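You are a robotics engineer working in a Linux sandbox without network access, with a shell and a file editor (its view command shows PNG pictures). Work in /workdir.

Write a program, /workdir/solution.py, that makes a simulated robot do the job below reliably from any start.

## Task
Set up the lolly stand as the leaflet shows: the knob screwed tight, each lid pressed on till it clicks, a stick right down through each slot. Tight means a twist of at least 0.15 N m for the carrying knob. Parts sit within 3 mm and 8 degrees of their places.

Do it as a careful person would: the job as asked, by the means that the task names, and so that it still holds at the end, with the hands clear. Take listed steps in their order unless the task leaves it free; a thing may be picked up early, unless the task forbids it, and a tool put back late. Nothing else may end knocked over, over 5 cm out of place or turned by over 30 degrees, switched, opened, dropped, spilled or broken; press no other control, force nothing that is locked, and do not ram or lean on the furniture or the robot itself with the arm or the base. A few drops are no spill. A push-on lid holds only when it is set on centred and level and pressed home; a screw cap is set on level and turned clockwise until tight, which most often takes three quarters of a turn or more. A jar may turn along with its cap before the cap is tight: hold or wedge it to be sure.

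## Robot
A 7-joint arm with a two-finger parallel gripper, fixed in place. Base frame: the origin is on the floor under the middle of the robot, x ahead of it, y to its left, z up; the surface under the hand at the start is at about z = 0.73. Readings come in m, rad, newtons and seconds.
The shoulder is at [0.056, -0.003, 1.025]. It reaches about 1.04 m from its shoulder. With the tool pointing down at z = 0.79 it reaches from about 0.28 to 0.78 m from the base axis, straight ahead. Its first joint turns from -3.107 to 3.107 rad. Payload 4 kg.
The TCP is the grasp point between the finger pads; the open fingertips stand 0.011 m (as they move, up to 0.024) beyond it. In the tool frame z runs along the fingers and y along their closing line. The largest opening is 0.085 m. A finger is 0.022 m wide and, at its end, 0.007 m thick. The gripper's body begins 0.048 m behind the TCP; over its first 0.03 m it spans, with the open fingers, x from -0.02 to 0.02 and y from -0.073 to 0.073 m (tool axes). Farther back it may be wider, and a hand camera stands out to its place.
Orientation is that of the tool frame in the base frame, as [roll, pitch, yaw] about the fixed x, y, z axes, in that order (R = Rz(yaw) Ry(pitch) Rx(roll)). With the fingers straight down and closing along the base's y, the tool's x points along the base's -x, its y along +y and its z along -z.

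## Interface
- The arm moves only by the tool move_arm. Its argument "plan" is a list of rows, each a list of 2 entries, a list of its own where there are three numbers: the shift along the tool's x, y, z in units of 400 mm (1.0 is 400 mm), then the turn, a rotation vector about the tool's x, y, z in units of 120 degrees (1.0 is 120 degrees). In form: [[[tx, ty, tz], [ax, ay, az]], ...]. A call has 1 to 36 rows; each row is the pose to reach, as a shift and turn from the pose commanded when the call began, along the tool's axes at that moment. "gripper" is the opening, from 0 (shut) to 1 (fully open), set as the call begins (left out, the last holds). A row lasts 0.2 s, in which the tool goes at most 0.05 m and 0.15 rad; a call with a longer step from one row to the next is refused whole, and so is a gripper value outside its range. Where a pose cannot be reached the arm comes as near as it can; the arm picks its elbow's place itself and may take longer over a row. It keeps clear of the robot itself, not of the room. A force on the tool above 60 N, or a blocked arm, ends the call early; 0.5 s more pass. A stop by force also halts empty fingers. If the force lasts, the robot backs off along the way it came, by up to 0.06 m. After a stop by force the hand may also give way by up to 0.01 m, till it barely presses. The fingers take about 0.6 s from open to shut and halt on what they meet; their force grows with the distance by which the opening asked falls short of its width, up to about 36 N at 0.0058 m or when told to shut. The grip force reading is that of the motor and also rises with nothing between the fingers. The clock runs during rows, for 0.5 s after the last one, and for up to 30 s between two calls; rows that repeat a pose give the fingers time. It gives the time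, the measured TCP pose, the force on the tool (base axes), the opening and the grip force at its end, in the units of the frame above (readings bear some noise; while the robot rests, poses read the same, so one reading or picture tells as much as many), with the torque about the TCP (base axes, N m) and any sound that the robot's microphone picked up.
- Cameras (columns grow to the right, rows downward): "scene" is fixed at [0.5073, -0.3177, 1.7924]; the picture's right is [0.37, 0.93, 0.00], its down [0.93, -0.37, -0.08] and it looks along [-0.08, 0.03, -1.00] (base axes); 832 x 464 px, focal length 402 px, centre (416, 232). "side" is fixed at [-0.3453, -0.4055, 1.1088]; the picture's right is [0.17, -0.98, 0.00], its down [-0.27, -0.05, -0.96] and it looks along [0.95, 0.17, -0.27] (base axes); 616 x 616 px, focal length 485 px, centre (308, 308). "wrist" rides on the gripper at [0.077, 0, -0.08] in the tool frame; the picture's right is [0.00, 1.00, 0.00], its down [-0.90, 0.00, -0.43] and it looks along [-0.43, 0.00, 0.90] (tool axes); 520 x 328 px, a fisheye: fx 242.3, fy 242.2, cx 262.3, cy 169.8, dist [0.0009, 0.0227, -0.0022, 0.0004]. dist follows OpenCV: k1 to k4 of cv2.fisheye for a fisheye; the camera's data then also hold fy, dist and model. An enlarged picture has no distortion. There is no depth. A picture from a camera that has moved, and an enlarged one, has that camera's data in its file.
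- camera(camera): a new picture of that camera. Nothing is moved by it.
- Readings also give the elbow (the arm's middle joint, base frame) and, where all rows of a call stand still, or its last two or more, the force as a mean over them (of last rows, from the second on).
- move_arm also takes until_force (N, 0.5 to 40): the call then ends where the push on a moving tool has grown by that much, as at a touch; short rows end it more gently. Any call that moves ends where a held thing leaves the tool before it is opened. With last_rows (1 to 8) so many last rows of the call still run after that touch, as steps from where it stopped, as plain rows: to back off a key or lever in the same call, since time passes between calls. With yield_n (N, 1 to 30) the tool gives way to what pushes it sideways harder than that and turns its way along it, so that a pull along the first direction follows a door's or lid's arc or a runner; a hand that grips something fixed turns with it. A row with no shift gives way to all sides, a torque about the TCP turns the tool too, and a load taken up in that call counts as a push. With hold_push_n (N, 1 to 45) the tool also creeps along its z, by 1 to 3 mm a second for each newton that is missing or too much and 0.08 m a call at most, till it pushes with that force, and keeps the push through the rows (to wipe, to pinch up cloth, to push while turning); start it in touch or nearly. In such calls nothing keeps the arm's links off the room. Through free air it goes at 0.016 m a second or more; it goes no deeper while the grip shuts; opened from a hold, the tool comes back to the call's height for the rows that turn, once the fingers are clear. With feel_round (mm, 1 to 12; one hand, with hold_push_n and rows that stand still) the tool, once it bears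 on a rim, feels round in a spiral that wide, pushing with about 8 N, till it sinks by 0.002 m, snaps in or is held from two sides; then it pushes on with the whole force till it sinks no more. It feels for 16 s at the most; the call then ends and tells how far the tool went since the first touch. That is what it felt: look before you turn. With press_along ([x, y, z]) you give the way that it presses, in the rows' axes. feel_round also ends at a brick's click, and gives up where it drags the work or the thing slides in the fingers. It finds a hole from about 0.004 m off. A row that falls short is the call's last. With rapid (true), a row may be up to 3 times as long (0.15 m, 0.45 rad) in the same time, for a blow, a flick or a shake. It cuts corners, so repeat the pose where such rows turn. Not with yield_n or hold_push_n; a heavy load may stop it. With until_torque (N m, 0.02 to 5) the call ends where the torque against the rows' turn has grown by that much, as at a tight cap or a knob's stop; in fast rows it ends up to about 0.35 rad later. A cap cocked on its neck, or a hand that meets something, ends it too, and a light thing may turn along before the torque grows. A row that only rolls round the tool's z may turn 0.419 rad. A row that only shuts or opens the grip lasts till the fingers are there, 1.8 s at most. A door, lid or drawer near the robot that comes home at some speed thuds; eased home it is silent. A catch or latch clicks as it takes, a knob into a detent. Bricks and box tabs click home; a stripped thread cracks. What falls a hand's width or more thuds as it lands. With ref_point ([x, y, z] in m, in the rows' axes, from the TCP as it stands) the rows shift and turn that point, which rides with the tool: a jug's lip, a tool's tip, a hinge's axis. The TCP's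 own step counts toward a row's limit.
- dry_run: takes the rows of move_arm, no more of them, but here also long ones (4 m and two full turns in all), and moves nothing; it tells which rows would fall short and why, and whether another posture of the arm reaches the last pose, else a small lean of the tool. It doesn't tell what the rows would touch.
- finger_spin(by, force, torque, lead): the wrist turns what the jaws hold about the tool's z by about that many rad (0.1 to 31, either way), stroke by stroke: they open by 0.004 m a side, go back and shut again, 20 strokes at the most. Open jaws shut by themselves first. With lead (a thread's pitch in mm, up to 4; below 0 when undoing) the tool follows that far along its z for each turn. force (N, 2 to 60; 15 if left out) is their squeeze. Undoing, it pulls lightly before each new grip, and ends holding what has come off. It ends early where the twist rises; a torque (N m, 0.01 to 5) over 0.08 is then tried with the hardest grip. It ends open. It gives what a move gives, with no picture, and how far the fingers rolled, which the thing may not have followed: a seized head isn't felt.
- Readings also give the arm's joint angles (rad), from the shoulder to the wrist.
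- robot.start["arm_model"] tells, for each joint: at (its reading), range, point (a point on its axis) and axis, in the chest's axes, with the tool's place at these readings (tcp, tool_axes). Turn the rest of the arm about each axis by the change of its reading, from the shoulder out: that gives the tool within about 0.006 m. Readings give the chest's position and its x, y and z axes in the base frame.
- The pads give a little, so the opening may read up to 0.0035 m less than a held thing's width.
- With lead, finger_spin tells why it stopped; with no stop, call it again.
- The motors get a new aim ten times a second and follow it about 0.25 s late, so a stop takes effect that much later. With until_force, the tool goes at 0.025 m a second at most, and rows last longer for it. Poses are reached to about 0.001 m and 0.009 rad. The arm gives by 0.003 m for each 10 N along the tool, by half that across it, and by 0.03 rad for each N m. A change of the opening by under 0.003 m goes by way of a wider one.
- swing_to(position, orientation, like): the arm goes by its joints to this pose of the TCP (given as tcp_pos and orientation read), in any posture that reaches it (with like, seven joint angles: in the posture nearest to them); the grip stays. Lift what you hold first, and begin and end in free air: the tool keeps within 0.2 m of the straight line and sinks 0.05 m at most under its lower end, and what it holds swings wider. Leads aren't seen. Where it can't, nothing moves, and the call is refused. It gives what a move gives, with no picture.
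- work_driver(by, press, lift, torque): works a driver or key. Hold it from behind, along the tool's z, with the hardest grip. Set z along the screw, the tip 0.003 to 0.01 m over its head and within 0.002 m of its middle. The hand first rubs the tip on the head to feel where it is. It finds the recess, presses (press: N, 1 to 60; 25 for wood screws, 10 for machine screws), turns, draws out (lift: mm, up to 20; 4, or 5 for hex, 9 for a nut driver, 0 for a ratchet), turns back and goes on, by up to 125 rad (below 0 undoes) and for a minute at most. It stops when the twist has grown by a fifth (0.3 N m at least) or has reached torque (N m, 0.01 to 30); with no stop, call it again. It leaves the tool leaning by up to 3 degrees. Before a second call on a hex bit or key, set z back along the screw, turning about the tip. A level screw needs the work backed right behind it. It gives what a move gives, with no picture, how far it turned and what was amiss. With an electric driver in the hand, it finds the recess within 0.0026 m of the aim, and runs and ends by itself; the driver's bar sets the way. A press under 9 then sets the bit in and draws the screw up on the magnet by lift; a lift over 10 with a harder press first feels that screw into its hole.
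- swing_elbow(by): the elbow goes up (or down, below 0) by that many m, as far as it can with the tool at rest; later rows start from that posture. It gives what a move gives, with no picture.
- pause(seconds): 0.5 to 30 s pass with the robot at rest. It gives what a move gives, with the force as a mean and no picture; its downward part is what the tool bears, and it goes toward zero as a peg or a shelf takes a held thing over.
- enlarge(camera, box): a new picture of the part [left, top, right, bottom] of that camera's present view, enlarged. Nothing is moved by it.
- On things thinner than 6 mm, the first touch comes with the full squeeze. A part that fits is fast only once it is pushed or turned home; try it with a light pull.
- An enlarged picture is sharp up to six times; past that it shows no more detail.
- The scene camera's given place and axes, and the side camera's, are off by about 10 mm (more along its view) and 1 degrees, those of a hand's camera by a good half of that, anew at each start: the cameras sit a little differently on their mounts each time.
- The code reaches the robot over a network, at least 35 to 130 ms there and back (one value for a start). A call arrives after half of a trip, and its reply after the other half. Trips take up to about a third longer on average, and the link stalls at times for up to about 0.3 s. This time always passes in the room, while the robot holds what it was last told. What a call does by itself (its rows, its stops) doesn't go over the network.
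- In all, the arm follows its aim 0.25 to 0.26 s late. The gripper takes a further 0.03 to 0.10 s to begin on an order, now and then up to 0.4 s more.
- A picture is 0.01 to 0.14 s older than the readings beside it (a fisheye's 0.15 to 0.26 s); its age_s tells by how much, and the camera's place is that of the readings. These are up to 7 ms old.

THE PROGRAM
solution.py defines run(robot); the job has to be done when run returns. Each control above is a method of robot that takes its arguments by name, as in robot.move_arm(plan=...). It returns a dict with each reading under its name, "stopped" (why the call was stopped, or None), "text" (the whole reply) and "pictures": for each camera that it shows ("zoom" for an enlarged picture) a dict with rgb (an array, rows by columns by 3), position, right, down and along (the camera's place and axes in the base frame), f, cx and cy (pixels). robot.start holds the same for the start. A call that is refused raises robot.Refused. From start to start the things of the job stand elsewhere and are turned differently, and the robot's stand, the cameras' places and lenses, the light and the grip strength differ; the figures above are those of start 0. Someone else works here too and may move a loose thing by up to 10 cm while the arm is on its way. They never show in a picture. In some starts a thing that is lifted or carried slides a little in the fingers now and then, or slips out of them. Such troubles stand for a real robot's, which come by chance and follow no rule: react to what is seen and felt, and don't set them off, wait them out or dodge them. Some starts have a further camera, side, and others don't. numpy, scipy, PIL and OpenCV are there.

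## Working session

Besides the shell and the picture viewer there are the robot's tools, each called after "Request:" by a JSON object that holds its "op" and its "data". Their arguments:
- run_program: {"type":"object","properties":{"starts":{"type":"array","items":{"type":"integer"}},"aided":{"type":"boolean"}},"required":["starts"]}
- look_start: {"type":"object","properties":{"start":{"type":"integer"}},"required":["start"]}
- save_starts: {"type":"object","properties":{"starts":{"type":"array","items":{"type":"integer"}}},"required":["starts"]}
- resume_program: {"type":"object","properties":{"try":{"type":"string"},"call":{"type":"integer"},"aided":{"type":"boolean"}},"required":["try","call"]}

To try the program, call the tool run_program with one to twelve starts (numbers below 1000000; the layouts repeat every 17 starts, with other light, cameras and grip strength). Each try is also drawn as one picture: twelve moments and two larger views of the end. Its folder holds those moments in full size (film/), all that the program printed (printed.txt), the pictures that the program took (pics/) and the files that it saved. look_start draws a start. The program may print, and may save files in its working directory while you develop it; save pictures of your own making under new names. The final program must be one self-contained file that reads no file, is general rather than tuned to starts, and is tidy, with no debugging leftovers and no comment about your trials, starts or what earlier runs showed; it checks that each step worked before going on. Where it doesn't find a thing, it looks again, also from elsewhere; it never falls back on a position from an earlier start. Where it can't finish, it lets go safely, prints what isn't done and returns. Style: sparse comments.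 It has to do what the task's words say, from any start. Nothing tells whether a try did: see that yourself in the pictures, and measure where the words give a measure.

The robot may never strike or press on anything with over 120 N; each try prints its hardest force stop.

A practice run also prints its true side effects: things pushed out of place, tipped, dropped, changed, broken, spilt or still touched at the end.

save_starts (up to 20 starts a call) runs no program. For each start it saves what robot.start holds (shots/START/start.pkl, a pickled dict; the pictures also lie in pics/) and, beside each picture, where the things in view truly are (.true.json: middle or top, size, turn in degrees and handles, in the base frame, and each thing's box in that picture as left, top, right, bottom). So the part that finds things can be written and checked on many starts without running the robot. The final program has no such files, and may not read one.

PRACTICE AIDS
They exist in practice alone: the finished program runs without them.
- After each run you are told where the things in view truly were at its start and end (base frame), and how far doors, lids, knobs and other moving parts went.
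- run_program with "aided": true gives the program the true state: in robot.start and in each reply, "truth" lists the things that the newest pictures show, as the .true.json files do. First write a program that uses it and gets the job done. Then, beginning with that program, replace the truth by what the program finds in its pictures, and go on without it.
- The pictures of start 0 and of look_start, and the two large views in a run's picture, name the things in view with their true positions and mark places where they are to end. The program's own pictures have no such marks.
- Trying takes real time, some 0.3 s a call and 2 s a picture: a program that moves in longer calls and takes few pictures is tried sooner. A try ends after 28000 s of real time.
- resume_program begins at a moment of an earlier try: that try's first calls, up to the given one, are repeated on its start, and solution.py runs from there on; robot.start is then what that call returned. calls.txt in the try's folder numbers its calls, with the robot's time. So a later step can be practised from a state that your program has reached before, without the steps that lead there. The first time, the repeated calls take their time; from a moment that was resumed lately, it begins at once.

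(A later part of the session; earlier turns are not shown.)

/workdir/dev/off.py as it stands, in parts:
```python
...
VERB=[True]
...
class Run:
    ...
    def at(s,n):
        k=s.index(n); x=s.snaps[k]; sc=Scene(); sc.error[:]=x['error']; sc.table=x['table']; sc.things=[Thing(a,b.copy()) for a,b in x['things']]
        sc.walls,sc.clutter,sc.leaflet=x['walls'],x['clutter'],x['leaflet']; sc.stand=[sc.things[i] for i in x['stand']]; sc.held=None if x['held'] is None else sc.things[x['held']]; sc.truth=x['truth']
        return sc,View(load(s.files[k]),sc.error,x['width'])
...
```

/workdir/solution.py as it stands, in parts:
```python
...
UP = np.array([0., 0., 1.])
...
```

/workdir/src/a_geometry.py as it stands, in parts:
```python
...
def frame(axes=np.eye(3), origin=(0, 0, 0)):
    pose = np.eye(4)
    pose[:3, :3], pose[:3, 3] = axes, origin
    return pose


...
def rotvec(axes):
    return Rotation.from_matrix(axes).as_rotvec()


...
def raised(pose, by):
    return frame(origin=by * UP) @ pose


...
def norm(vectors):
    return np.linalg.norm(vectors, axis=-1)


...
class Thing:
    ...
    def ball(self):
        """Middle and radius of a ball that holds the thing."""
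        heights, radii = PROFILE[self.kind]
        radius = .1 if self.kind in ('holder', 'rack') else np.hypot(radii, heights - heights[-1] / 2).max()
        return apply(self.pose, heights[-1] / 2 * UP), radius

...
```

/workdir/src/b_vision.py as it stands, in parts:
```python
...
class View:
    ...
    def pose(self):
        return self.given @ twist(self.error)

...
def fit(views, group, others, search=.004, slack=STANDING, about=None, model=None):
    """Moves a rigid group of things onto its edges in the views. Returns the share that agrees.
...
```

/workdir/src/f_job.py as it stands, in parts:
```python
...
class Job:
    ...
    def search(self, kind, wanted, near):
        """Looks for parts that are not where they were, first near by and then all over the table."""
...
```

```bash
cd /workdir && cat src/f_job.py
```

```text
# ---------------------------------------------------------------- the job

STEPS = ('holder', 'knob', 'mould', 'lid', 'stick')
COUNT = {'lid': 6, 'knob': 1, 'mould': 6}
# Heights of seated parts over the table, and of the knob where it first meets its thread.
SEATED = {'holder': .0565, 'knob': .0785, 'mould': .0085, 'lid': .073, 'stick': .012}
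THREAD_START = .0868
IN_FINGERS = np.array([.004, 1e-4, .004, 1e-3, .1, 1e-3])


def apart(one, other, shift, angle):
    return norm(one[:3, 3] - other[:3, 3]) > shift or norm(rotvec(one[:3, :3].T @ other[:3, :3])) > angle


class Job:
    def __init__(self, robot):
        self.robot, self.arm, self.scene = robot, Arm(robot), Scene()
        self.planner = Planner(self.arm, self.scene)
        self.stand = []
        self.held = self.in_hand = self.source = None
        self.rack = self.centre = None

    def loose(self, kind):
        return [thing for thing in self.scene.things if thing.kind == kind and thing not in self.stand]

    def fitted(self, kind):
        return [thing for thing in self.stand if thing.kind == kind]

    def outward(self, place):
        return bearing(place - self.arm.shoulder)

    # ------------------------------------------------------------ moving and looking

    def carry_along(self):
        if self.held:
            self.held.pose = self.arm.pose @ self.in_hand

    def travel(self, goal, opening=None):
        self.carry_along()
        options = {} if opening is None else {'gripper': opening / .085}
        self.arm.move(*self.planner.way(goal, max(self.arm.width, opening or 0), self.held), **options)
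        self.arm.raise_elbow()

    def look(self, *balls):
        view = self.arm.look(self.scene.error, *balls)
        self.carry_along()
        snap(self, view)  #D
        return view

    def stand_off(self, place, height, heading=None, tilt=None):
        """Brings the camera to a height over a place."""
        reach = norm((place - self.arm.shoulder)[:2])
        place = place + level(self.outward(place)) * max(.34 - reach, 0)
        axes = attitude(self.outward(place) if heading is None else heading,
                        np.clip(reach - .05, .25, .7) if tilt is None else tilt)
        self.travel(self.planner.inland(frame(axes, [*place[:2], self.scene.table + height] - axes @ MOUNT[:3, 3])))

    def views_round(self, centre, spread, height, side=1):
        """One view after another, from places round a centre."""
        for ahead, aside in ((-1, 1), (-1, -1), (.7, 1), (0, -1), (-1.3, 0), (0, 1.6), (1, 0), (0, 0)):
            self.stand_off(apply(upright(centre, self.outward(centre)), spread * np.array([ahead, aside * side, 0])), height)
            yield self.look()

    # ------------------------------------------------------------ finding things

    def rough_middles(self):
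        picture = self.robot.start['pictures']['scene']
        for swing in (.5, -1., 0.):
            middles = self.scene.rough_middles(picture)
            if all(middle is not None for middle in middles):
                return middles
            self.arm.move(upright((0, 0, 0), -swing * np.sign(self.arm.pose[1, 3]) / 2) @ self.arm.pose)
            picture = self.robot.camera(camera='scene')['pictures']['scene']
        raise Unfinished('the parts are nowhere to be seen')

    def calibrate(self, first):
        """Views the holder from all sides to learn how the camera sits and how high the table is."""
        scene, outward = self.scene, self.outward(self.centre)
        holder, views = scene.sight_holder(first, self.centre), self.views_round(self.centre, .1, .4)
        while not holder and (view := next(views, None)):
            holder = scene.sight_holder(view, self.centre)
        if not holder:
            raise Unfinished('the ring holder is nowhere to be seen')
        wide, close = [first], []
        for share in (.3, .4):
            place = self.centre + share * (holder.origin - self.centre) - .03 * level(outward)
            toward = wrap(bearing(holder.origin - place) - outward)
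            for height, back, tilt in ((.35, 0, .7), (.33, 1.57, .3), (.31, min(3.1, abs(toward) + 2.4), -.1)):
                self.stand_off(place, height, outward + toward - back * np.sign(toward), tilt)
                wide.append(self.look())
                close.append(self.look(holder.ball()))
            if found := scene.calibrate_roughly(wide, self.centre):
                scene.things.append(found)
                scene.calibrate(wide + close, [found])
                return wide
        raise Unfinished('the ring holder cannot be made out')

    def survey(self):
        arm, scene = self.arm, self.scene
        green, pink = self.rough_middles()
        self.centre = centre = (green + pink) / 2
        outward = self.outward(centre)
        arm.move(frame(arm.pose[:3, :3], centre - .1 * level(outward) + .31 * UP))
        self.stand_off(centre, .42, outward, .5)
        views = self.calibrate(self.look())
        scene.find_bounds(views, centre, outward)
        for count, view in enumerate(self.views_round(centre, .16, .36, np.sign(wrap(self.outward(green) - outward)))):
            views.append(view)
            if count < 2:
                continue
            for kind, number in COUNT.items():
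                if missing := number - len(self.loose(kind)):
                    scene.things += scene.find_standing(kind, views, centre)[:missing]
            for kind, find in (('base', scene.find_base), ('rack', scene.find_rack)):
                if not self.loose(kind):
                    scene.things += filter(None, [find(views, centre)])
            missing = [kind for kind, number in {'base': 1, 'rack': 1, **COUNT}.items() if len(self.loose(kind)) < number]
            log('missing', missing)  #D
            if not missing:
                break
        if not self.loose('base') or not self.loose('rack'):
            raise Unfinished(f'not found: {", ".join(missing)}')
        self.stand, (self.rack,) = self.loose('base'), self.loose('rack')
        scene.things += [Thing('stick', self.rack.pose @ upright(slot + .008 * UP)) for slot in SLOTS]
        compare(self, *scene.things)  #D

    def search(self, kind, wanted, near):
        """Looks for parts that are not where they were, first near by and then all over the table."""
        scene, views = self.scene, []
        for centre, spread, height, half in ((near, .06, .3, .25), (self.centre, .16, .36, .55)):
            for view in self.views_round(centre, spread, height):
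                views = views[-3:] + [view]
                if len(views) < 2:
                    continue
                if kind == 'holder':
                    holder = scene.find_holder(view, centre)
                    found = [holder] if holder and fit(views, [holder], scene.things) > .4 else []
                else:
                    found = scene.find_standing(kind, views, centre, half)
                scene.things += found[:wanted - len(self.loose(kind))]
                if len(self.loose(kind)) == wanted:
                    return
        if not self.loose(kind):
            raise Unfinished(f'a {kind} is nowhere to be seen standing')

    def locate(self, part):
        """Looks closely at a loose part. Returns whether it is still about where it was."""
        group = [self.rack, *self.loose('stick')] if part.kind == 'stick' else [part]
        view = self.look(group[0].ball())
        before = part.pose  #D
        share = fit([view], group, self.scene.things, .008)
        if part.kind == 'lid':
            sure = best_yaw([view], part, SLOT_EDGES, np.radians(np.arange(-90, 90, 2)))
            log('slot', sure)  #D
        log('located', part.kind, 'share %.2f' % share, change(before, part.pose))  #D
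        compare(self, part)  #D
        return share > (.15 if part.kind == 'stick' else .45)

    def view_stand(self):
        """Measures the stand from straight above, with the turn of the post or of the holder on it."""
        base, scene = self.stand[0], self.scene
        self.stand_off(base.origin, .27, tilt=.5)
        view = self.look((base.origin + .04 * UP, .1))
        share = fit([view], [base], scene.things, .008)
        for holder in self.fitted('holder'):
            found = scene.find_holder(view, base.origin, SEATED['holder'])
            holder.pose = upright(base.origin + SEATED['holder'] * UP, found.yaw if found else holder.yaw)
            share = fit([view], self.stand, scene.things)
        if not self.fitted('holder'):
            view = self.look((base.origin + .075 * UP, .015))
            share = fit([view], [base], [], .003)
            sure = best_yaw([view], base, POST_EDGES, np.radians(np.arange(-30, 30, 1.5)))
            log('post', sure)  #D
        log('stand share', share)  #D
        compare(self, *self.stand)  #D

    # ------------------------------------------------------------ handling a part

    def pick(self, part, seats):
        arm, handling = self.arm, HANDLING[part.kind]
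        for _ in range(4):
            planned = part.pose @ (grip := self.planner.grip(part, seats))
            self.travel(raised(planned, .03), handling.opening)
            if not self.locate(part):
                self.lose(part)
            if not apart(planned, part.pose @ grip, .006, .1):
                break
        if apart(planned, part.pose @ grip, .003, .05):
            arm.move(raised(part.pose @ grip, .03))
        if arm.feel(part.pose @ grip, 5, .008):
            raise Setback(f'the fingers met something on their way to the {part.kind}')
        arm.run([arm.pose])
        if not self.locate(part) or apart(arm.pose, part.pose @ grip, .005, .15):
            raise Setback(f'the {part.kind} is not between the fingers')
        arm.grip(0)
        log('gripped', arm.width)  #D
        if not -.0045 < arm.width - handling.width < .003 or arm.width < .001:
            arm.grip(handling.opening)
            raise Setback(f'the fingers have not closed on the {part.kind}')
        self.held, self.source, self.in_hand = part, part.pose, inv(arm.pose) @ part.pose
        self.in_hand[1, 3] = 0

    def lose(self, part):
        self.scene.things.remove(part)
        self.source = part.pose
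        raise Setback(f'the {part.kind} is not where it was')

    def check_grip(self, view):
        """Notices if the held part has slid in the fingers."""
        part, expected = self.held, self.held.pose
        share = fit([view], [part], [], .005, IN_FINGERS, view.tool)
        if part.kind == 'lid':
            best_yaw([view], part, SLOT_EDGES, np.radians(np.arange(-90, 90, 2)))
        log('in hand', part.kind, 'share %.2f' % share, change(expected, part.pose, view.tool))  #D
        compare(self, Thing(part.kind, expected), part)  #D
        if part.kind != 'stick' and share > .4 and apart(expected, part.pose, .002, .06):
            self.in_hand = inv(view.tool) @ part.pose
            log('SLID')  #D
        self.carry_along()

    def check_stand(self, view, host):
        before = host.pose  #D
        share = fit([view], self.stand, self.scene.things)
        log('stand', 'share %.2f' % share, change(before, host.pose))  #D
        if host.kind in ('mould', 'lid'):
            before = host.pose
            share = fit([view], [host], self.scene.things, .002, STANDING / 10)
            log('host', host.kind, 'share %.2f' % share, change(before, host.pose))  #D
            if share < .5:
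                host.pose = before
        compare(self, host)  #D

    def place(self, seats):
        """Sets the held part into one of the seats and lets go. Returns that seat."""
        arm, part, handling = self.arm, self.held, HANDLING[self.held.kind]
        for _ in range(3):
            seat, by = self.planner.seat(part, self.in_hand, seats)
            if seat is None:
                self.put_back()
                raise Setback(f'the {part.kind} cannot be set in as it is held')
            planned = seat.pose @ by @ inv(self.in_hand)
            self.travel(raised(planned, handling.entry + .03))
            self.carry_along()
            view = self.look(part.ball(), (seat.pose[:3, 3] + handling.entry * UP, .06 if part.kind == 'knob' else .035))
            self.check_grip(view)
            self.check_stand(view, seat.host)
            goal = seat.pose @ by @ inv(self.in_hand)
            if not apart(planned, goal, .005, .08):
                break
        arm.move(raised(goal, handling.entry + .006), step=.01)
        touched = arm.feel(raised(goal, -.005), 4)
        log('touch', touched, (arm.pose[:3, 3] - goal[:3, 3]) * 1e3)  #D
        if part.kind in ('holder', 'mould') and arm.pose[2, 3] - goal[2, 3] > .004:
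            self.wiggle()
            touched = arm.feel(raised(goal, -.005), 4)
            log('touch again', touched, (arm.pose[:3, 3] - goal[:3, 3]) * 1e3)  #D
        if part.kind == 'lid':
            self.press_home(goal)
        elif not touched or arm.pose[2, 3] - goal[2, 3] > .004:
            raise Setback(f'the {part.kind} has not gone down into its seat')
        self.held, part.pose = None, seat.pose @ by
        self.stand.append(part)
        if part.kind == 'knob':
            self.screw_tight()
            part.pose = raised(part.pose, SEATED['knob'] - THREAD_START)
        else:
            arm.grip(handling.opening)
        return seat

    def wiggle(self):
        """Stirs and turns the held part a little under a light push, so that it finds its way in."""
        middle = raised(self.arm.pose @ self.in_hand, -.002)
        phases = np.linspace(0, 4 * np.pi, 17)
        self.arm.run([middle @ upright(.0015 * np.sin(phase / 4) * level(phase), .09 * np.sin(phase / 2)) @ inv(self.in_hand)
                      for phase in phases])

    def press_home(self, goal):
        arm = self.arm
        for force in (0, 8, 16, 28):
            if force:
                arm.feel(raised(arm.pose, -max(arm.pose[2, 3] - goal[2, 3], 0) - .001 * force - .003), force, .002)
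                log('press', force, (arm.pose[:3, 3] - goal[:3, 3]) * 1e3)  #D
            if 'snap' in str(arm.reply.get('heard')):
                return
        raise Setback('the lid has not clicked')

    def screw_tight(self):
        arm = self.arm
        for _ in range(12):
            arm.reply = self.robot.finger_spin(by=20, force=15, torque=.06, lead=1.25)
            arm.pose = arm.measured()
            trace(arm, 'spin', {})  #D
            if arm.reply['stopped'] and abs(arm.reply['fingers rolled']) < 3 and self.tighten():
                return
        raise Unfinished('the knob does not get tight')

    def tighten(self):
        """Twists the knob while pressing on it, so that the stand cannot turn. Returns whether it is tight."""
        arm, place = self.arm, self.arm.pose[:3, 3]
        arm.move(frame(attitude(self.outward(place) + .5, 0), place), gripper=HANDLING['knob'].opening / .085)
        arm.grip(0)
        borne = 0
        for torque in (.15, .2, .24, .24, .28, .28):
            arm.run([arm.pose] * 3, hold_push_n=8)
            twisted = arm.reply['moment'][2]
            if arm.run([arm.pose @ upright((0, 0, 0), .015 * k) for k in range(1, 13)], hold_push_n=8, until_torque=torque):
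                borne = max(borne, torque + min(twisted, 0))
            elif torque > .24:
                break
        log('borne', borne)  #D
        arm.grip(HANDLING['knob'].opening)
        arm.pose = arm.measured()
        return borne > .19

    def confirm(self, part):
        """Backs off a part that has been let go and looks at how it sits."""
        self.arm.move(raised(self.arm.pose, .035))
        view, expected = self.look(part.ball()), part.pose
        share = fit([view], [part], self.scene.things, .003)
        if part.kind == 'lid':
            best_yaw([view], part, SLOT_EDGES, np.radians(np.arange(-90, 90, 2)))
        log('seated', part.kind, 'share %.2f' % share, change(expected, part.pose))  #D
        compare(self, part)  #D
        if share < .45 or part.kind == 'stick':
            part.pose = expected

    def put_back(self):
        """Stands the held part where it was taken from."""
        part, handling = self.held, HANDLING[self.held.kind]
        goal = self.source @ inv(self.in_hand)
        self.travel(raised(goal, .05))
        self.arm.feel(raised(goal, -.004), 4)
        self.carry_along()
        self.arm.grip(handling.opening)
        self.held, part.pose = None, self.source
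        self.arm.move(raised(self.arm.pose, .04))

    def regroup(self):
        """After a mishap: backs off upward, and finds out whether a part is still held."""
        arm, part = self.arm, self.held
        if part and arm.width < max(HANDLING[part.kind].width - .008, .001):
            self.carry_along()
            self.scene.things.remove(part)
            self.held, self.source = None, part.pose
            log('DROPPED', part.origin)  #D
            self.look()  #D
            log([(t['name'], t['centre'], t['tilt']) for t in self.robot.camera(camera='scene').get('truth', []) if part.kind in t['name']])  #D
        arm.move(raised(arm.pose, HANDLING[self.held.kind].entry + .02 if self.held else .04))

    # ------------------------------------------------------------ the leaflet's steps

    def seats(self, kind):
        base = self.stand[0]
        if kind == 'holder':
            return [Seat(kind, base, upright(SEATED[kind] * UP))]
        if kind == 'knob':
            return [Seat(kind, base, upright(THREAD_START * UP))]
        if kind == 'mould':
            holder = self.fitted('holder')[0]
            return [Seat(kind, holder, upright(ring + (SEATED[kind] - SEATED['holder']) * UP)) for ring in RINGS]
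        hosts = self.fitted('mould' if kind == 'lid' else 'lid')
        # The leaflet shows all slots parallel, along a pair of spokes.
        outward = self.outward(base.origin)
        slots = outward + wrap(self.fitted('holder')[0].yaw - outward, np.pi / 3)
        return [Seat(kind, host, upright((SEATED[kind] - SEATED[host.kind]) * UP, (slots - host.yaw) * (kind == 'lid')))
                for host in hosts]

    def assemble(self, kind):
        if kind in ('holder', 'knob', 'mould'):
            self.view_stand()
        seats, setbacks = self.seats(kind), 0
        while seats:
            try:
                if not self.held:
                    if len(self.loose(kind)) < len(seats) and kind != 'stick':
                        self.search(kind, len(seats), self.centre if self.source is None else self.source[:3, 3])
                    if not self.loose(kind):
                        raise Unfinished(f'no {kind} is left')
                    self.pick(self.planner.hardest(self.loose(kind)), seats)
                seats.remove(self.place(seats))
                self.confirm(self.stand[-1])
            except Setback as setback:
                log('SETBACK', setback)  #D
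                setbacks += 1
                if setbacks > 8:
                    raise Unfinished(setback) from None
                self.regroup()

    def withdraw(self):
        if self.held:
            self.put_back()
        self.arm.move(raised(self.arm.pose, max(self.scene.table + .25 - self.arm.pose[2, 3], 0)))

    def left_to_do(self):
        counts = {kind: (1 if kind in STEPS[:2] else 6) - len(self.fitted(kind)) for kind in STEPS}
        return ', '.join(f'{count} x {kind}' for kind, count in counts.items() if count)


def run(robot):
    job = Job(robot)
    try:
        job.survey()
        for kind in STEPS:
            job.assemble(kind)
    except (Unfinished, Setback, robot.Refused) as reason:
        print(f'Stopped: {reason}.')
    try:
        job.withdraw()
    except (Setback, robot.Refused) as reason:
        print(f'Could not clear the hand away: {reason}.')
    print(f'Not fitted: {job.left_to_do()}.' if job.left_to_do() else 'The lolly stand is set up.')
```

View /workdir/start0/pics/000_scene.png

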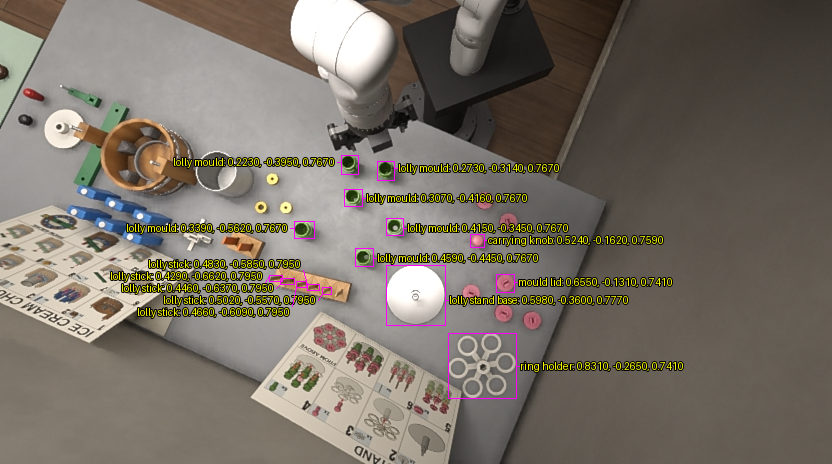

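```bash
cd /workdir && cat dev/show.sh dev/off.py dev/t18.py dev/mock.py; ls; ls runs 2>/dev/null | tail -30
```

```text
#!/bin/bash
# show.sh run from to [t]  : debug lines between call numbers; t keeps traces
awk -v a=$2 -v b=$3 '$1>=a && $1<=b' runs/$1/debug.txt | sed -E "s/\{'mean force[^]]*\](, )?\}?//; s/stopped in row ([0-9]+): (.{0,50}).*/STOP\1 \2/; s/ +/ /g" | ( [ "$4" = t ] && cat || grep -v ' \. ' ) | cut -c1-230
import sys,glob,json,pickle,time,re,numpy as np
np.set_printoptions(precision=4,suppress=True,linewidth=200)
from PIL import Image
VERB=[True]
def log(*a):
    if VERB[0]: print(*a)
for f in sorted(glob.glob('/workdir/src/[a-y]_*.py')): exec(compile(open(f).read(),f,'exec'))
def truth(s):
    return json.load(open(f'/workdir/shots/{s%17}/pics/000_scene.true.json'))['things']
def load(f):
    p=json.load(open(f[:-4]+'.json')); p['rgb']=np.array(Image.open(f).convert('RGB')); return p
def overlay(view,things,others=None,scale=1):
    im=cv2.resize(view.raw,None,fx=scale,fy=scale,interpolation=cv2.INTER_CUBIC)
    for t in things:
        e=Edges(view,t,things if others is None else others,.0015)
        for p,ok in zip(view.project(e.points),e.agreeing()):
            cv2.circle(im,tuple((((p+.5)*scale-.5)*16).astype(int)),16,(0,0,255) if ok else (255,0,0),-1,cv2.LINE_AA,4)
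    return im
def sheet(ims,cols,out='/workdir/pics/a.png'):
    H=max(i.shape[0] for i in ims); W=max(i.shape[1] for i in ims)
    ims=[np.pad(i,((0,H-i.shape[0]),(0,W-i.shape[1]),(0,0))) for i in ims]
    while len(ims)%cols: ims.append(ims[0]*0)
    Image.fromarray(np.vstack([np.hstack(ims[j:j+cols]) for j in range(0,len(ims),cols)])).save(out)
class Run:
    def __init__(s,d):
        s.d=d=(glob.glob(f'/workdir/runs/{d}') or glob.glob(f'/workdir/runs/{d}*'))[0]; s.snaps=pickle.load(open(d+'/snaps.pkl','rb'))
        s.files=sorted([f for f in glob.glob(d+'/pics/*.png') if not f.split('/')[-1].startswith('000') and 'scene' not in f and 'side' not in f],key=lambda f:int(f.split('/')[-1].split('_')[0]))
    def index(s,n): return [k for k,x in enumerate(s.snaps) if x['n']==n][0]
    def at(s,n):
        k=s.index(n); x=s.snaps[k]; sc=Scene(); sc.error[:]=x['error']; sc.table=x['table']; sc.things=[Thing(a,b.copy()) for a,b in x['things']]
        sc.walls,sc.clutter,sc.leaflet=x['walls'],x['clutter'],x['leaflet']; sc.stand=[sc.things[i] for i in x['stand']]; sc.held=None if x['held'] is None else sc.things[x['held']]; sc.truth=x['truth']
        return sc,View(load(s.files[k]),sc.error,x['width'])
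    def views(s,error,a=0,b=None): return [View(load(f),error,x['width']) for f,x in list(zip(s.files,s.snaps))[a:b]]
exec(open('dev/off.py').read())
VERB[0]=False
from collections import defaultdict
def lines(R,pat): return [int(l.split()[0]) for l in open(R.d+'/debug.txt') if re.search(pat,l)]
hexe=[];lide=defaultdict(list)
for s in range(34,46):
    R=Run(f'014_start{s}'); n=lines(R,' post ')[0]; sc,v=R.at(n); b=sc.stand[0]
    fit([v],[b],[],.003); ty=[t for t in sc.truth if 'base' in t['name']][0]['yaw']
    fit_yaw(v,b,post_edges,np.pi/3); hexe.append(wrap(np.degrees(b.yaw)-ty,60))
    for tag in ('located lid','in hand lid','seated lid'):
      for n in lines(R,tag):
        sc,v=R.at(n); T=[t for t in sc.truth if 'lid' in t['name']]
        b=sc.held or min([t for t in sc.things if t.kind=='lid'],key=lambda t:norm(t.origin[:2]-v.tool[:2,3]))
        if not T or norm(b.origin[:2]-T[0]['centre'][:2])>.02: continue
        fit([v],[b],[],.004,np.array([.004,.002,.004,1e-3,.03,1e-3]) if sc.held else STANDING,v.tool if sc.held else None)
        fit_yaw(v,b,slot_edges,np.pi); lide[tag].append(wrap(np.degrees(b.yaw)-T[0]['yaw'],180))
print(np.round(hexe,1))
for k in lide: print(k,np.round(lide[k],1))
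exec(open('/workdir/dev/off.py').read())
S=pickle.load(open('dev/scenes.pkl','rb')); rng=np.random.default_rng(int(sys.argv[1])); LOG=[]
def log(*a): LOG.append(a)
def trace(*a): pass
def snap(*a): pass
def compare(*a): pass
def change(*a): return ''
class Rb:
    class Refused(Exception): pass
    def __init__(s,n):
        s.start=pickle.load(open(f'shots/{n}/start.pkl','rb')); s.pose=frame(attitude(0,0),(.45,.1,1.05)); s.w=.085; s.rows=0; s.calls=0; s.pics=0; s.start.update(s.rep())
    def rep(s,stopped=None):
        a=getattr(s,'job',None); j7=a.arm.winding(s.pose) if a else 0
        return {'tcp_pos':s.pose[:3,3],'orientation':Rotation.from_matrix(s.pose[:3,:3]).as_euler('xyz'),'width':s.w,'joint angles':[0,0,0,0,0,1,j7],'stopped':stopped,'elbow':a.arm.elbow(s.pose)+a.arm.shoulder if a else 0,'heard':'snap','moment':[0,0,0],'ft_force':[0,0,0]}
    def move_arm(s,plan,gripper=None,until_force=None,**k):
        assert 1<=len(plan)<=36; P=[s.pose]+[s.pose@twist(np.r_[np.array(a)*.4,np.array(b)*np.radians(120)]) for a,b in plan]
        for a,b in zip(P,P[1:]): assert not apart(a,b,.05,.15),(norm(a[:3,3]-b[:3,3]),norm(rotvec(a[:3,:3].T@b[:3,:3])))
        s.pose=P[-1]; s.rows+=len(plan); s.calls+=1; s.top=max(getattr(s,'top',0),max(p[2,3] for p in P[1:]))
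        if gripper is not None: s.w=max(gripper*.085,HANDLING[s.kind].width)
        if until_force==4: s.pose=raised(s.pose,.005); return s.rep('asked')
        return s.rep()
class V: pass
def look(self,error,*balls):
    v=V(); v.tool=self.pose; self.robot.pics+=1; return v
Arm.look=look; fit=lambda *a,**k:.8; Scene.find_holder=lambda *a:None; Job.screw_tight=lambda s:None; Job.search=lambda *a:None
def best_yaw(v,t,*a):
    if t.kind=='lid' and not hasattr(t,'seen'): t.seen=1; t.pose=t.pose@upright((0,0,0),rng.uniform(-1.57,1.57))
for n in map(int,sys.argv[2:]) if sys.argv[2:] else S:
    d=S[n]; rb=Rb(n); job=rb.job=Job(rb); sc=job.scene; sc.table,sc.walls,sc.leaflet,sc.clutter=d['table'],d['walls'],d['leaflet'],d['clutter']; job.centre=d['C']
    sc.things=[Thing(k,p) for k,p in d['things']]; job.stand,(job.rack,)=job.loose('base'),job.loose('rack')
    sc.things+=[Thing('stick',job.rack.pose@upright(slot+.008*UP)) for slot in SLOTS]
    t0=time.time(); out=''
    for kind in STEPS:
        rb.kind=kind; LOG.clear(); rb.top=0
        try: job.assemble(kind)
        except Unfinished as e: out+=f'[{e}]'; job.held=None
        g={tuple(l[2]):l for l in LOG if l[0]=='grip'}
        out+=f' {kind}({rb.top:.2f}):'+' '.join(f'{l[4]}/{l[8]:.1f}' for l in g.values())+''.join(f'<{l[1]}>' for l in LOG if l[0]=='SETBACK')
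    print(n,f'{time.time()-t0:.0f}s',rb.rows,rb.calls,rb.pics,out,flush=True)
dev
dump.py
dump2.py
mont.py
pics
runs
shots
solution.py
src
start0
009_start0
009_start1
009_start10
009_start11
009_start12
009_start2
009_start3
009_start5
009_start6
009_start7
009_start8
009_start9
010_start18
010_start23
011_start18
011_start23
012_start18
013_start18
014_start34
014_start35
014_start36
014_start37
014_start38
014_start39
014_start40
014_start41
014_start42
014_start43
014_start44
014_start45
```

```bash
cd /workdir && for s in 34 40; do n=$(grep DROPPED runs/014_start$s/debug.txt | head -1 | awk '{print $1}'); dev/show.sh 014_start$s $((n-3)) $((n+2)) t; echo; done; grep -h "press\|touch" runs/014_start4[1-3]/debug.txt | head -50 | cut -c1-80; sed -n 1,3p runs/014_start34/calls.txt | cut -c1-200
```

```text
140 432.1 . 1 {} [ 0.3071 -0.4156 0.8162] d [ 0.8 -0.5 4.2] F [-0.3, 0.0, -0.5] M 0.03 w 0.05 j [-0.9 0.6 0.2 1.8 -0.2 0.6 0.2] 
141 432.1 located mould share 0.74 shift [-0.2 0.1 -0. ] turn [ 0. -0. 0.]
141 432.1 vs truth mould [-0. -0.5 1.6] yaw tilt 0.0 0
142 433.9 . 4 {'gripper': 0.0} [ 0.307 -0.4154 0.8161] d [ 1. -0.6 3. ] F [0.0, 0.8, 0.0] M -0.01 w 0.0359 j [-0.9 0.6 0.2 1.8 -0.2 0.6 0.2] 
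142 433.9 gripped 0.0359
142 433.9 seat costs [0.2227 0.3762]
143 436.3 . 16 {} [ 0.4336 -0.4133 0.9194] d [-173.9 5.7 15.8] F [2.2, 2.2, -0.2] M 0.02 w 0.0003 j [-0.7 0.6 0.2 1.4 -0.1 1. -0. ] STOP9 the held thing left the tool; the commanded pose i
143 436.3 SETBACK STOP9 the held thing left the tool; the commanded pose i
143 436.3 DROPPED [ 0.4351 -0.4147 0.8374]
145 436.3 [('lolly mould', [0.415, -0.345, 0.767], 0), ('lolly mould', [0.648, -0.319, 0.776], 0), ('lolly mould', [0.59, -0.298, 0.776], 0), ('lolly mould', [0.552, -0.397, 0.776], 0), ('lolly mould', [0.355, -0.41, 0.749], 81), 

311 744.5 . 1 {} [0.7345 0.0829 0.8596] d [ 0.1 -1. 0.3] F [-0.3, 0.2, 0.0] M 0.0 w 0.0162 j [ 0.1 1. -0.1 0.9 0.1 1.1 -0.3] 
312 744.5 located stick share 0.34 shift [ 0.5 0.4 -0. ] turn [-0. 0. 0.1]
312 744.5 vs truth stick [0.8 1. 0.2] yaw -0.2 tilt 0.0 1
313 746.5 . 4 {'gripper': 0.0} [0.7345 0.0831 0.8595] d [-0.3 0.5 0.1] F [0.9, 0.6, 0.4] M -0.02 w 0.002 j [ 0.1 1. -0.1 0.9 0.1 1.1 -0.3] 
313 746.5 gripped 0.002
313 746.5 seat costs [0.2018 inf inf]
314 748.4 . 12 {} [0.72 0.1189 0.9761] d [ 63.7 -155. -0.2] F [-0.7, 1.6, -0.9] M -0.01 w 0.0001 j [ 0.2 0.9 -0.1 0.8 0.1 1.4 -0.3] STOP7 the held thing left the tool; the commanded pose i
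314 748.4 SETBACK STOP7 the held thing left the tool; the commanded pose i
314 748.4 DROPPED [0.7222 0.1199 0.8549]
316 748.4 [('lolly stick', [0.595, 0.273, 0.799], 2), ('lolly stick', [0.564, 0.326, 0.799], 2), ('lolly stick', [0.593, 0.379, 0.799], 0), ('lolly stick', [0.736, 0.084, 0.795], 2), ('lolly stick', [0.732, 0.051, 0.795], 0), ('lo

 32   64.8 touch True [-0.1383  0.4887  0.5542]
 47   84.5 touch True [1.0492 2.0617 5.7065]
 52   91.1 touch True [ 0.108   0.698  -0.2942]
 85  337.9 touch True [0.6213 1.5057 0.2595]
 98  360.4 touch True [0.283  1.6397 0.4014]
111  382.9 touch True [0.3154 1.5871 0.6587]
124  406.3 touch True [1.3744 0.8184 0.3349]
137  429.7 touch True [0.197  0.258  0.4475]
150  451.4 touch True [1.3747 0.6319 0.9517]
165  477.6 touch True [-1.2714  0.4933 -0.299 ]
180  507.6 touch True [-0.3377  0.289   0.1286]
197  540.6 touch True [-0.2935  1.297  -0.4593]
210  561.1 touch True [1.8552 0.9279 8.6826]
211  563.5 press 8 [1.2552 1.4279 0.9826]
212  565.8 press 16 [ 1.3552  1.5279 -1.5174]
227  593.4 touch True [-0.4216  0.1489  0.023 ]
242  621.2 touch True [1.1337 1.4623 9.0849]
243  623.7 press 8 [ 0.6337  0.4623 -0.0151]
257  648.9 touch True [ 0.8468  0.3826 -0.4513]
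270  672.7 touch True [ 0.46   -0.1701 -0.5579]
283  695.9 touch True [ 1.6812  1.8764 -0.0771]
296  720.6 touch True [ 0.0154  1.0106 -0.2961]
309  739.7 touch True [ 0.7023 -0.0276 80.8105]
314  752.3 touch True [-0.2798  1.8371 -0.023 ]
327  775.7 touch True [ 0.8541 -0.1407  0.2652]
 32   66.4 touch True [ 1.1352 -0.4765  0.6805]
 48   87.3 touch True [ 1.0205  0.1723 -0.4399]
 81  334.5 touch True [ 0.2338 -0.0536  0.2253]
 94  355.8 touch True [ 0.2503 -0.6436  0.4433]
107  377.2 touch True [-0.0316  0.049   0.6692]
120  398.8 touch True [ 0.3645 -0.2404  0.1053]
133  421.2 touch True [-0.0253 -0.4489  0.5338]
146  444.0 touch True [ 0.7284 -0.013   0.6496]
161  472.9 touch True [ 0.5074 -0.5303 -0.253 ]
176  498.3 touch True [1.67   0.1362 0.028 ]
191  527.5 touch True [ 1.0201  0.3053 -0.0878]
206  553.2 touch True [ 0.1677 -0.2763 -0.2346]
224  583.6 touch True [ 2.0977 -0.1107  0.1247]
237  608.5 touch True [ 1.3778  0.894  -0.4851]
250  633.3 touch True [ 0.9017  1.4546 -0.2555]
263  656.4 touch True [ 0.3618 -0.783  -0.394 ]
276  679.3 touch True [ 0.7281  0.9741 -0.6976]
289  703.1 touch True [ 0.4785  0.1243 -0.6055]
302  726.0 touch True [-0.2911 -0.7528 -1.1507]
315  747.5 touch True [-0.0316 -0.2295 -0.4137]
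 32   66.2 touch True [0.4334 0.2851 0.3904]
 47   85.1 touch True [-0.227   0.2561 -0.4695]
 80  324.5 touch True [0.5932 0.6327 0.1626]
 93  345.8 touch True [-1.0062  0.0793  0.5719]
106  367.8 touch True [-0.4234 -0.4801  0.431 ]
1 3.1 s move_arm
2 8.6 s move_arm
3 8.6 s camera
```

```bash
cd /workdir && grep -H "not where it was" runs/0{09,1?}_*/debug.txt | cut -c1-100; python - <<'E'
import glob,re,collections,numpy as np
d=collections.defaultdict(list)
for f in glob.glob('runs/014_*/debug.txt'):
    for l in open(f):
        m=re.search(r'(located|seated|in hand|host) (\w+) share ([\d.]+)',l)
        if m: d[m[1]+' '+m[2]].append(float(m[3]))
        m=re.search(r'stand share ([\d.]+)( shift)?',l)
        if m: d['stand'+str(m[2])].append(float(m[1]))
for k in sorted(d): print(k,len(d[k]),np.sort(d[k])[:6].round(2),np.median(d[k]))
E
```

```text
runs/011_start23/debug.txt:153  451.2 SETBACK the knob is not where it was
host lid 68 [0.   0.   0.   0.   0.63 0.69] 0.82
host mould 66 [0.04 0.48 0.49 0.52 0.52 0.55] 0.735
in hand holder 16 [0.79 0.85 0.86 0.86 0.86 0.86] 0.9
in hand knob 18 [0.68 0.8  0.82 0.84 0.86 0.86] 0.87
in hand lid 66 [0.76 0.77 0.78 0.83 0.85 0.87] 0.955
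in hand mould 75 [0.5  0.51 0.52 0.55 0.57 0.58] 0.68
in hand stick 68 [0.57 0.64 0.68 0.68 0.69 0.7 ] 0.9
located holder 24 [0.77 0.85 0.86 0.87 0.89 0.89] 0.93
located knob 24 [0.82 0.85 0.85 0.85 0.86 0.87] 0.895
located lid 176 [0.86 0.87 0.88 0.88 0.88 0.89] 0.95
located mould 134 [0.57 0.61 0.62 0.64 0.68 0.68] 0.84
located stick 118 [0.2  0.2  0.21 0.22 0.22 0.23] 0.46
seated holder 12 [0.84 0.85 0.86 0.86 0.87 0.87] 0.88
seated knob 12 [0.85 0.87 0.88 0.89 0.9  0.91] 0.92
seated lid 60 [0.9  0.9  0.9  0.9  0.92 0.92] 0.95
seated mould 65 [0.59 0.62 0.68 0.68 0.69 0.7 ] 0.85
seated stick 57 [0.16 0.16 0.24 0.28 0.28 0.32] 0.44
stand shift 243 [0.   0.18 0.23 0.38 0.38 0.39] 0.69
standNone 36 [0.8  0.83 0.84 0.84 0.85 0.86] 0.91895grep: runs/009_*/debug.txt: No such file or directory
```

```bash
cd /workdir && cat > dev/t19.py <<'E'
exec(open('dev/off.py').read())
VERB[0]=False
def lines(R,pat): return [int(l.split()[0]) for l in open(R.d+'/debug.txt') if re.search(pat,l)]
names=dict(holder='holder',knob='knob',mould='lolly mould',lid='lid')
SL=np.array([.004,.002,.004,.003,.03,.003])
for kind in sys.argv[1:]:
  for s in range(34,46):
    R=Run(f'014_start{s}')
    for n in lines(R,'in hand '+kind)[:8]:
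        sc,v=R.at(n); p=sc.held; m=p.ball()[0]
        T=[t for t in sc.truth if names[kind] in t['name'] and norm(m-t['centre'])<.03]
        sl=SL.copy()
        if kind=='holder': sl[5]=.05
        tr=[Thing(kind,raised(p.pose,-d)) for d in (0,.004,.008,.012)]
        sh=[fit([v],[t],[],.003,sl,v.tool) for t in tr]; b=tr[int(np.argmax(sh))]
        d=(b.ball()[0]-m)*1e3; ax=frame(np.c_[np.cross(v.tool[:3,1],UP),v.tool[:3,1],UP])[:3,:3]
        tru=(T[0]['centre']-m)*1e3@ax if T else None
        if norm(d)>1.3 or max(sh)<.55 or T and norm(tru)>3:
          print(kind,s,n,np.round(sh,2),'fit',np.round(d@ax,1),np.round(np.degrees(rotvec(b.pose[:3,:3]@p.pose[:3,:3].T)@ax),1),'true',tru.round(1) if T else '',T[0]['tilt'] if T else '')
E
(python dev/t19.py holder knob lid > /tmp/a.txt &  python dev/t19.py mould > /tmp/b.txt; wait); cat /tmp/a.txt /tmp/b.txt | sed 's/  */ /g'
```

```text
holder 37 31 [0.9 0.9 0.89 0.89] fit [ 0.2 -0.2 -6.6] [-0.3 -0.1 0.5] true [-0.3 0.2 -6.2] 1
holder 40 31 [0.92 0.92 0.92 0.32] fit [-0.5 -0.5 -1.6] [ 0. -0.1 -0. ] true [-0.1 -0.5 -1.6] 0
holder 40 38 [0.97 0.97 0.97 0.96] fit [ 0. -0.6 -3.3] [ 0.4 -0.2 0.7] true [ 0.6 -1.1 -7.2] 1
holder 40 45 [0.95 0.95 0.95 0.95] fit [ 0.8 -0.1 -3.9] [ 0.5 -0.3 0.6] true [ 1. 0.3 -3.6] 1
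knob 40 62 [0.85 0.78 0.78 0.81] fit [-0.6 -0.5 -3.6] [ 0. -0. -0.] true [-1. -0.2 -4.5] 0
knob 44 55 [0.88 0.86 0.88 0.57] fit [-0.1 -0.3 -1.3] [0.1 0.5 0. ] true [-1.1 0.1 -3.1] 0
knob 44 60 [0.91 0.91 0.91 0.9 ] fit [-0.3 -0.4 -0.8] [0. 0.1 0. ] true [-0.8 0.3 -3.5] 1
lid 38 174 [0.89 0.94 0.91 0.26] fit [ 0.7 -0.6 -1.1] [ 0. -0.6 -0. ] true 
lid 38 238 [0.92 0.97 0.94 0.28] fit [ 0.4 -0.5 -1.1] [ 0. -0.5 -0. ] true 
mould 34 92 [0.78 0.82 0.57 0.55] fit [ 0.7 -0. -1.3] [ 0.1 -0. 0. ] true [ 0.2 -0.5 -0.6] 0
mould 34 105 [0.87 0.86 0.84 0.47] fit [ 1.2 -0.4 -1.8] [-0.3 0.1 -0. ] true [ 0.4 -0.6 -1.2] 0
mould 34 118 [0.84 0.81 0.81 0.36] fit [ 0.7 -0.4 -1. ] [-0.3 -0.1 -0. ] true [ 0.4 0.1 -1.2] 0
mould 34 186 [0.79 0.81 0.76 0.53] fit [ 0.9 -0. -1. ] [ 0.2 -0.3 -0. ] true [ 0.8 -0.8 -1.3] 0
mould 35 83 [0.65 0.63 0.9 0.9 ] fit [ 0.4 -0.7 -6.9] [-0. 1.2 -0. ] true [ 0.4 0.2 -4.9] 1
mould 35 90 [0.65 0.89 0.88 0.93] fit [ 0.8 -0.7 -6.7] [-0. 0.5 -0. ] true [ 0.6 0.1 -5.2] 1
mould 35 97 [0.66 0.93 0.92 0.93] fit [ 0.8 -0.7 -6.7] [-0. 0.5 0. ] true [ 0.8 0.6 -5.7] 0
mould 35 104 [0.62 0.95 0.94 0.94] fit [ 0.8 -0.7 -6.6] [-0. 0.4 0. ] true [ 0.7 0.2 -5.2] 0
mould 35 111 [0.67 0.66 0.93 0.94] fit [ 0.8 -0.6 -6.7] [-0. 0.3 -0. ] true [ 1.1 -0.3 -4.9] 0
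mould 35 118 [0.63 0.67 0.93 0.91] fit [ 0.8 -0.6 -6.7] [-0. 0.3 -0. ] true [ 1.3 -0.3 -5.6] 1
mould 35 125 [0.66 0.93 0.91 0.94] fit [ 0.9 -0.7 -6.8] [-0. 0.3 -0. ] true [ 0.5 0.2 -5.7] 0
mould 37 81 [0.88 0.9 0.89 0.69] fit [ 0.2 -0.1 -1.6] [-0. 0.4 0. ] true [-0.2 -0.1 -0.8] 0
mould 38 118 [0.85 0.79 0.79 0.42] fit [ 0.8 -0.5 -1.5] [0.1 0.1 0. ] true [ 0.2 -0.6 -0.6] 0
mould 38 131 [0.82 0.87 0.85 0.48] fit [ 0. -0.7 -1.4] [0.1 0.5 0. ] true [ 0.3 -0.3 -0.7] 0
mould 39 144 [0.86 0.88 0.85 0.85] fit [ 0.4 -0.3 -1.3] [0.1 0.5 0. ] true [-0.7 -0.2 -1.7] 0
mould 40 100 [0.73 0.71 0.74 0.52] fit [ 0.5 -0.6 -1.4] [0.1 0. 0. ] true [-0.4 -0.2 -0.3] 0
mould 40 139 [0.71 0.76 0.78 0.44] fit [ 0.7 -0.5 -1.2] [ 0.2 0.1 -0. ] true [-0.8 -0.8 -0.3] 0
mould 42 92 [0.75 0.78 0.79 0.52] fit [ 0.8 -0.2 -1. ] [ 0.1 -0.1 -0. ] true [-0.8 0.3 -0.9] 0
mould 42 105 [0.81 0.8 0.8 0.49] fit [ 0.6 0. -1.4] [-0.1 0.1 -0. ] true [-0.8 0.8 -1.3] 0
mould 42 144 [0.79 0.8 0.8 0.49] fit [ 0.8 0.1 -1.1] [ 0.1 -0.1 0. ] true [ 0.2 0.5 -1. ] 0
mould 45 79 [0.81 0.81 0.79 0.52] fit [ 0.7 0.1 -1.1] [ 0. -0.1 0. ] true [ 0.4 0.1 -1.2] 0
mould 45 131 [0.8 0.79 0.81 0.55] fit [ 0.6 -0. -1.2] [ 0.1 0. -0. ] true [ 0.2 -0.3 -0.6] 0
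```

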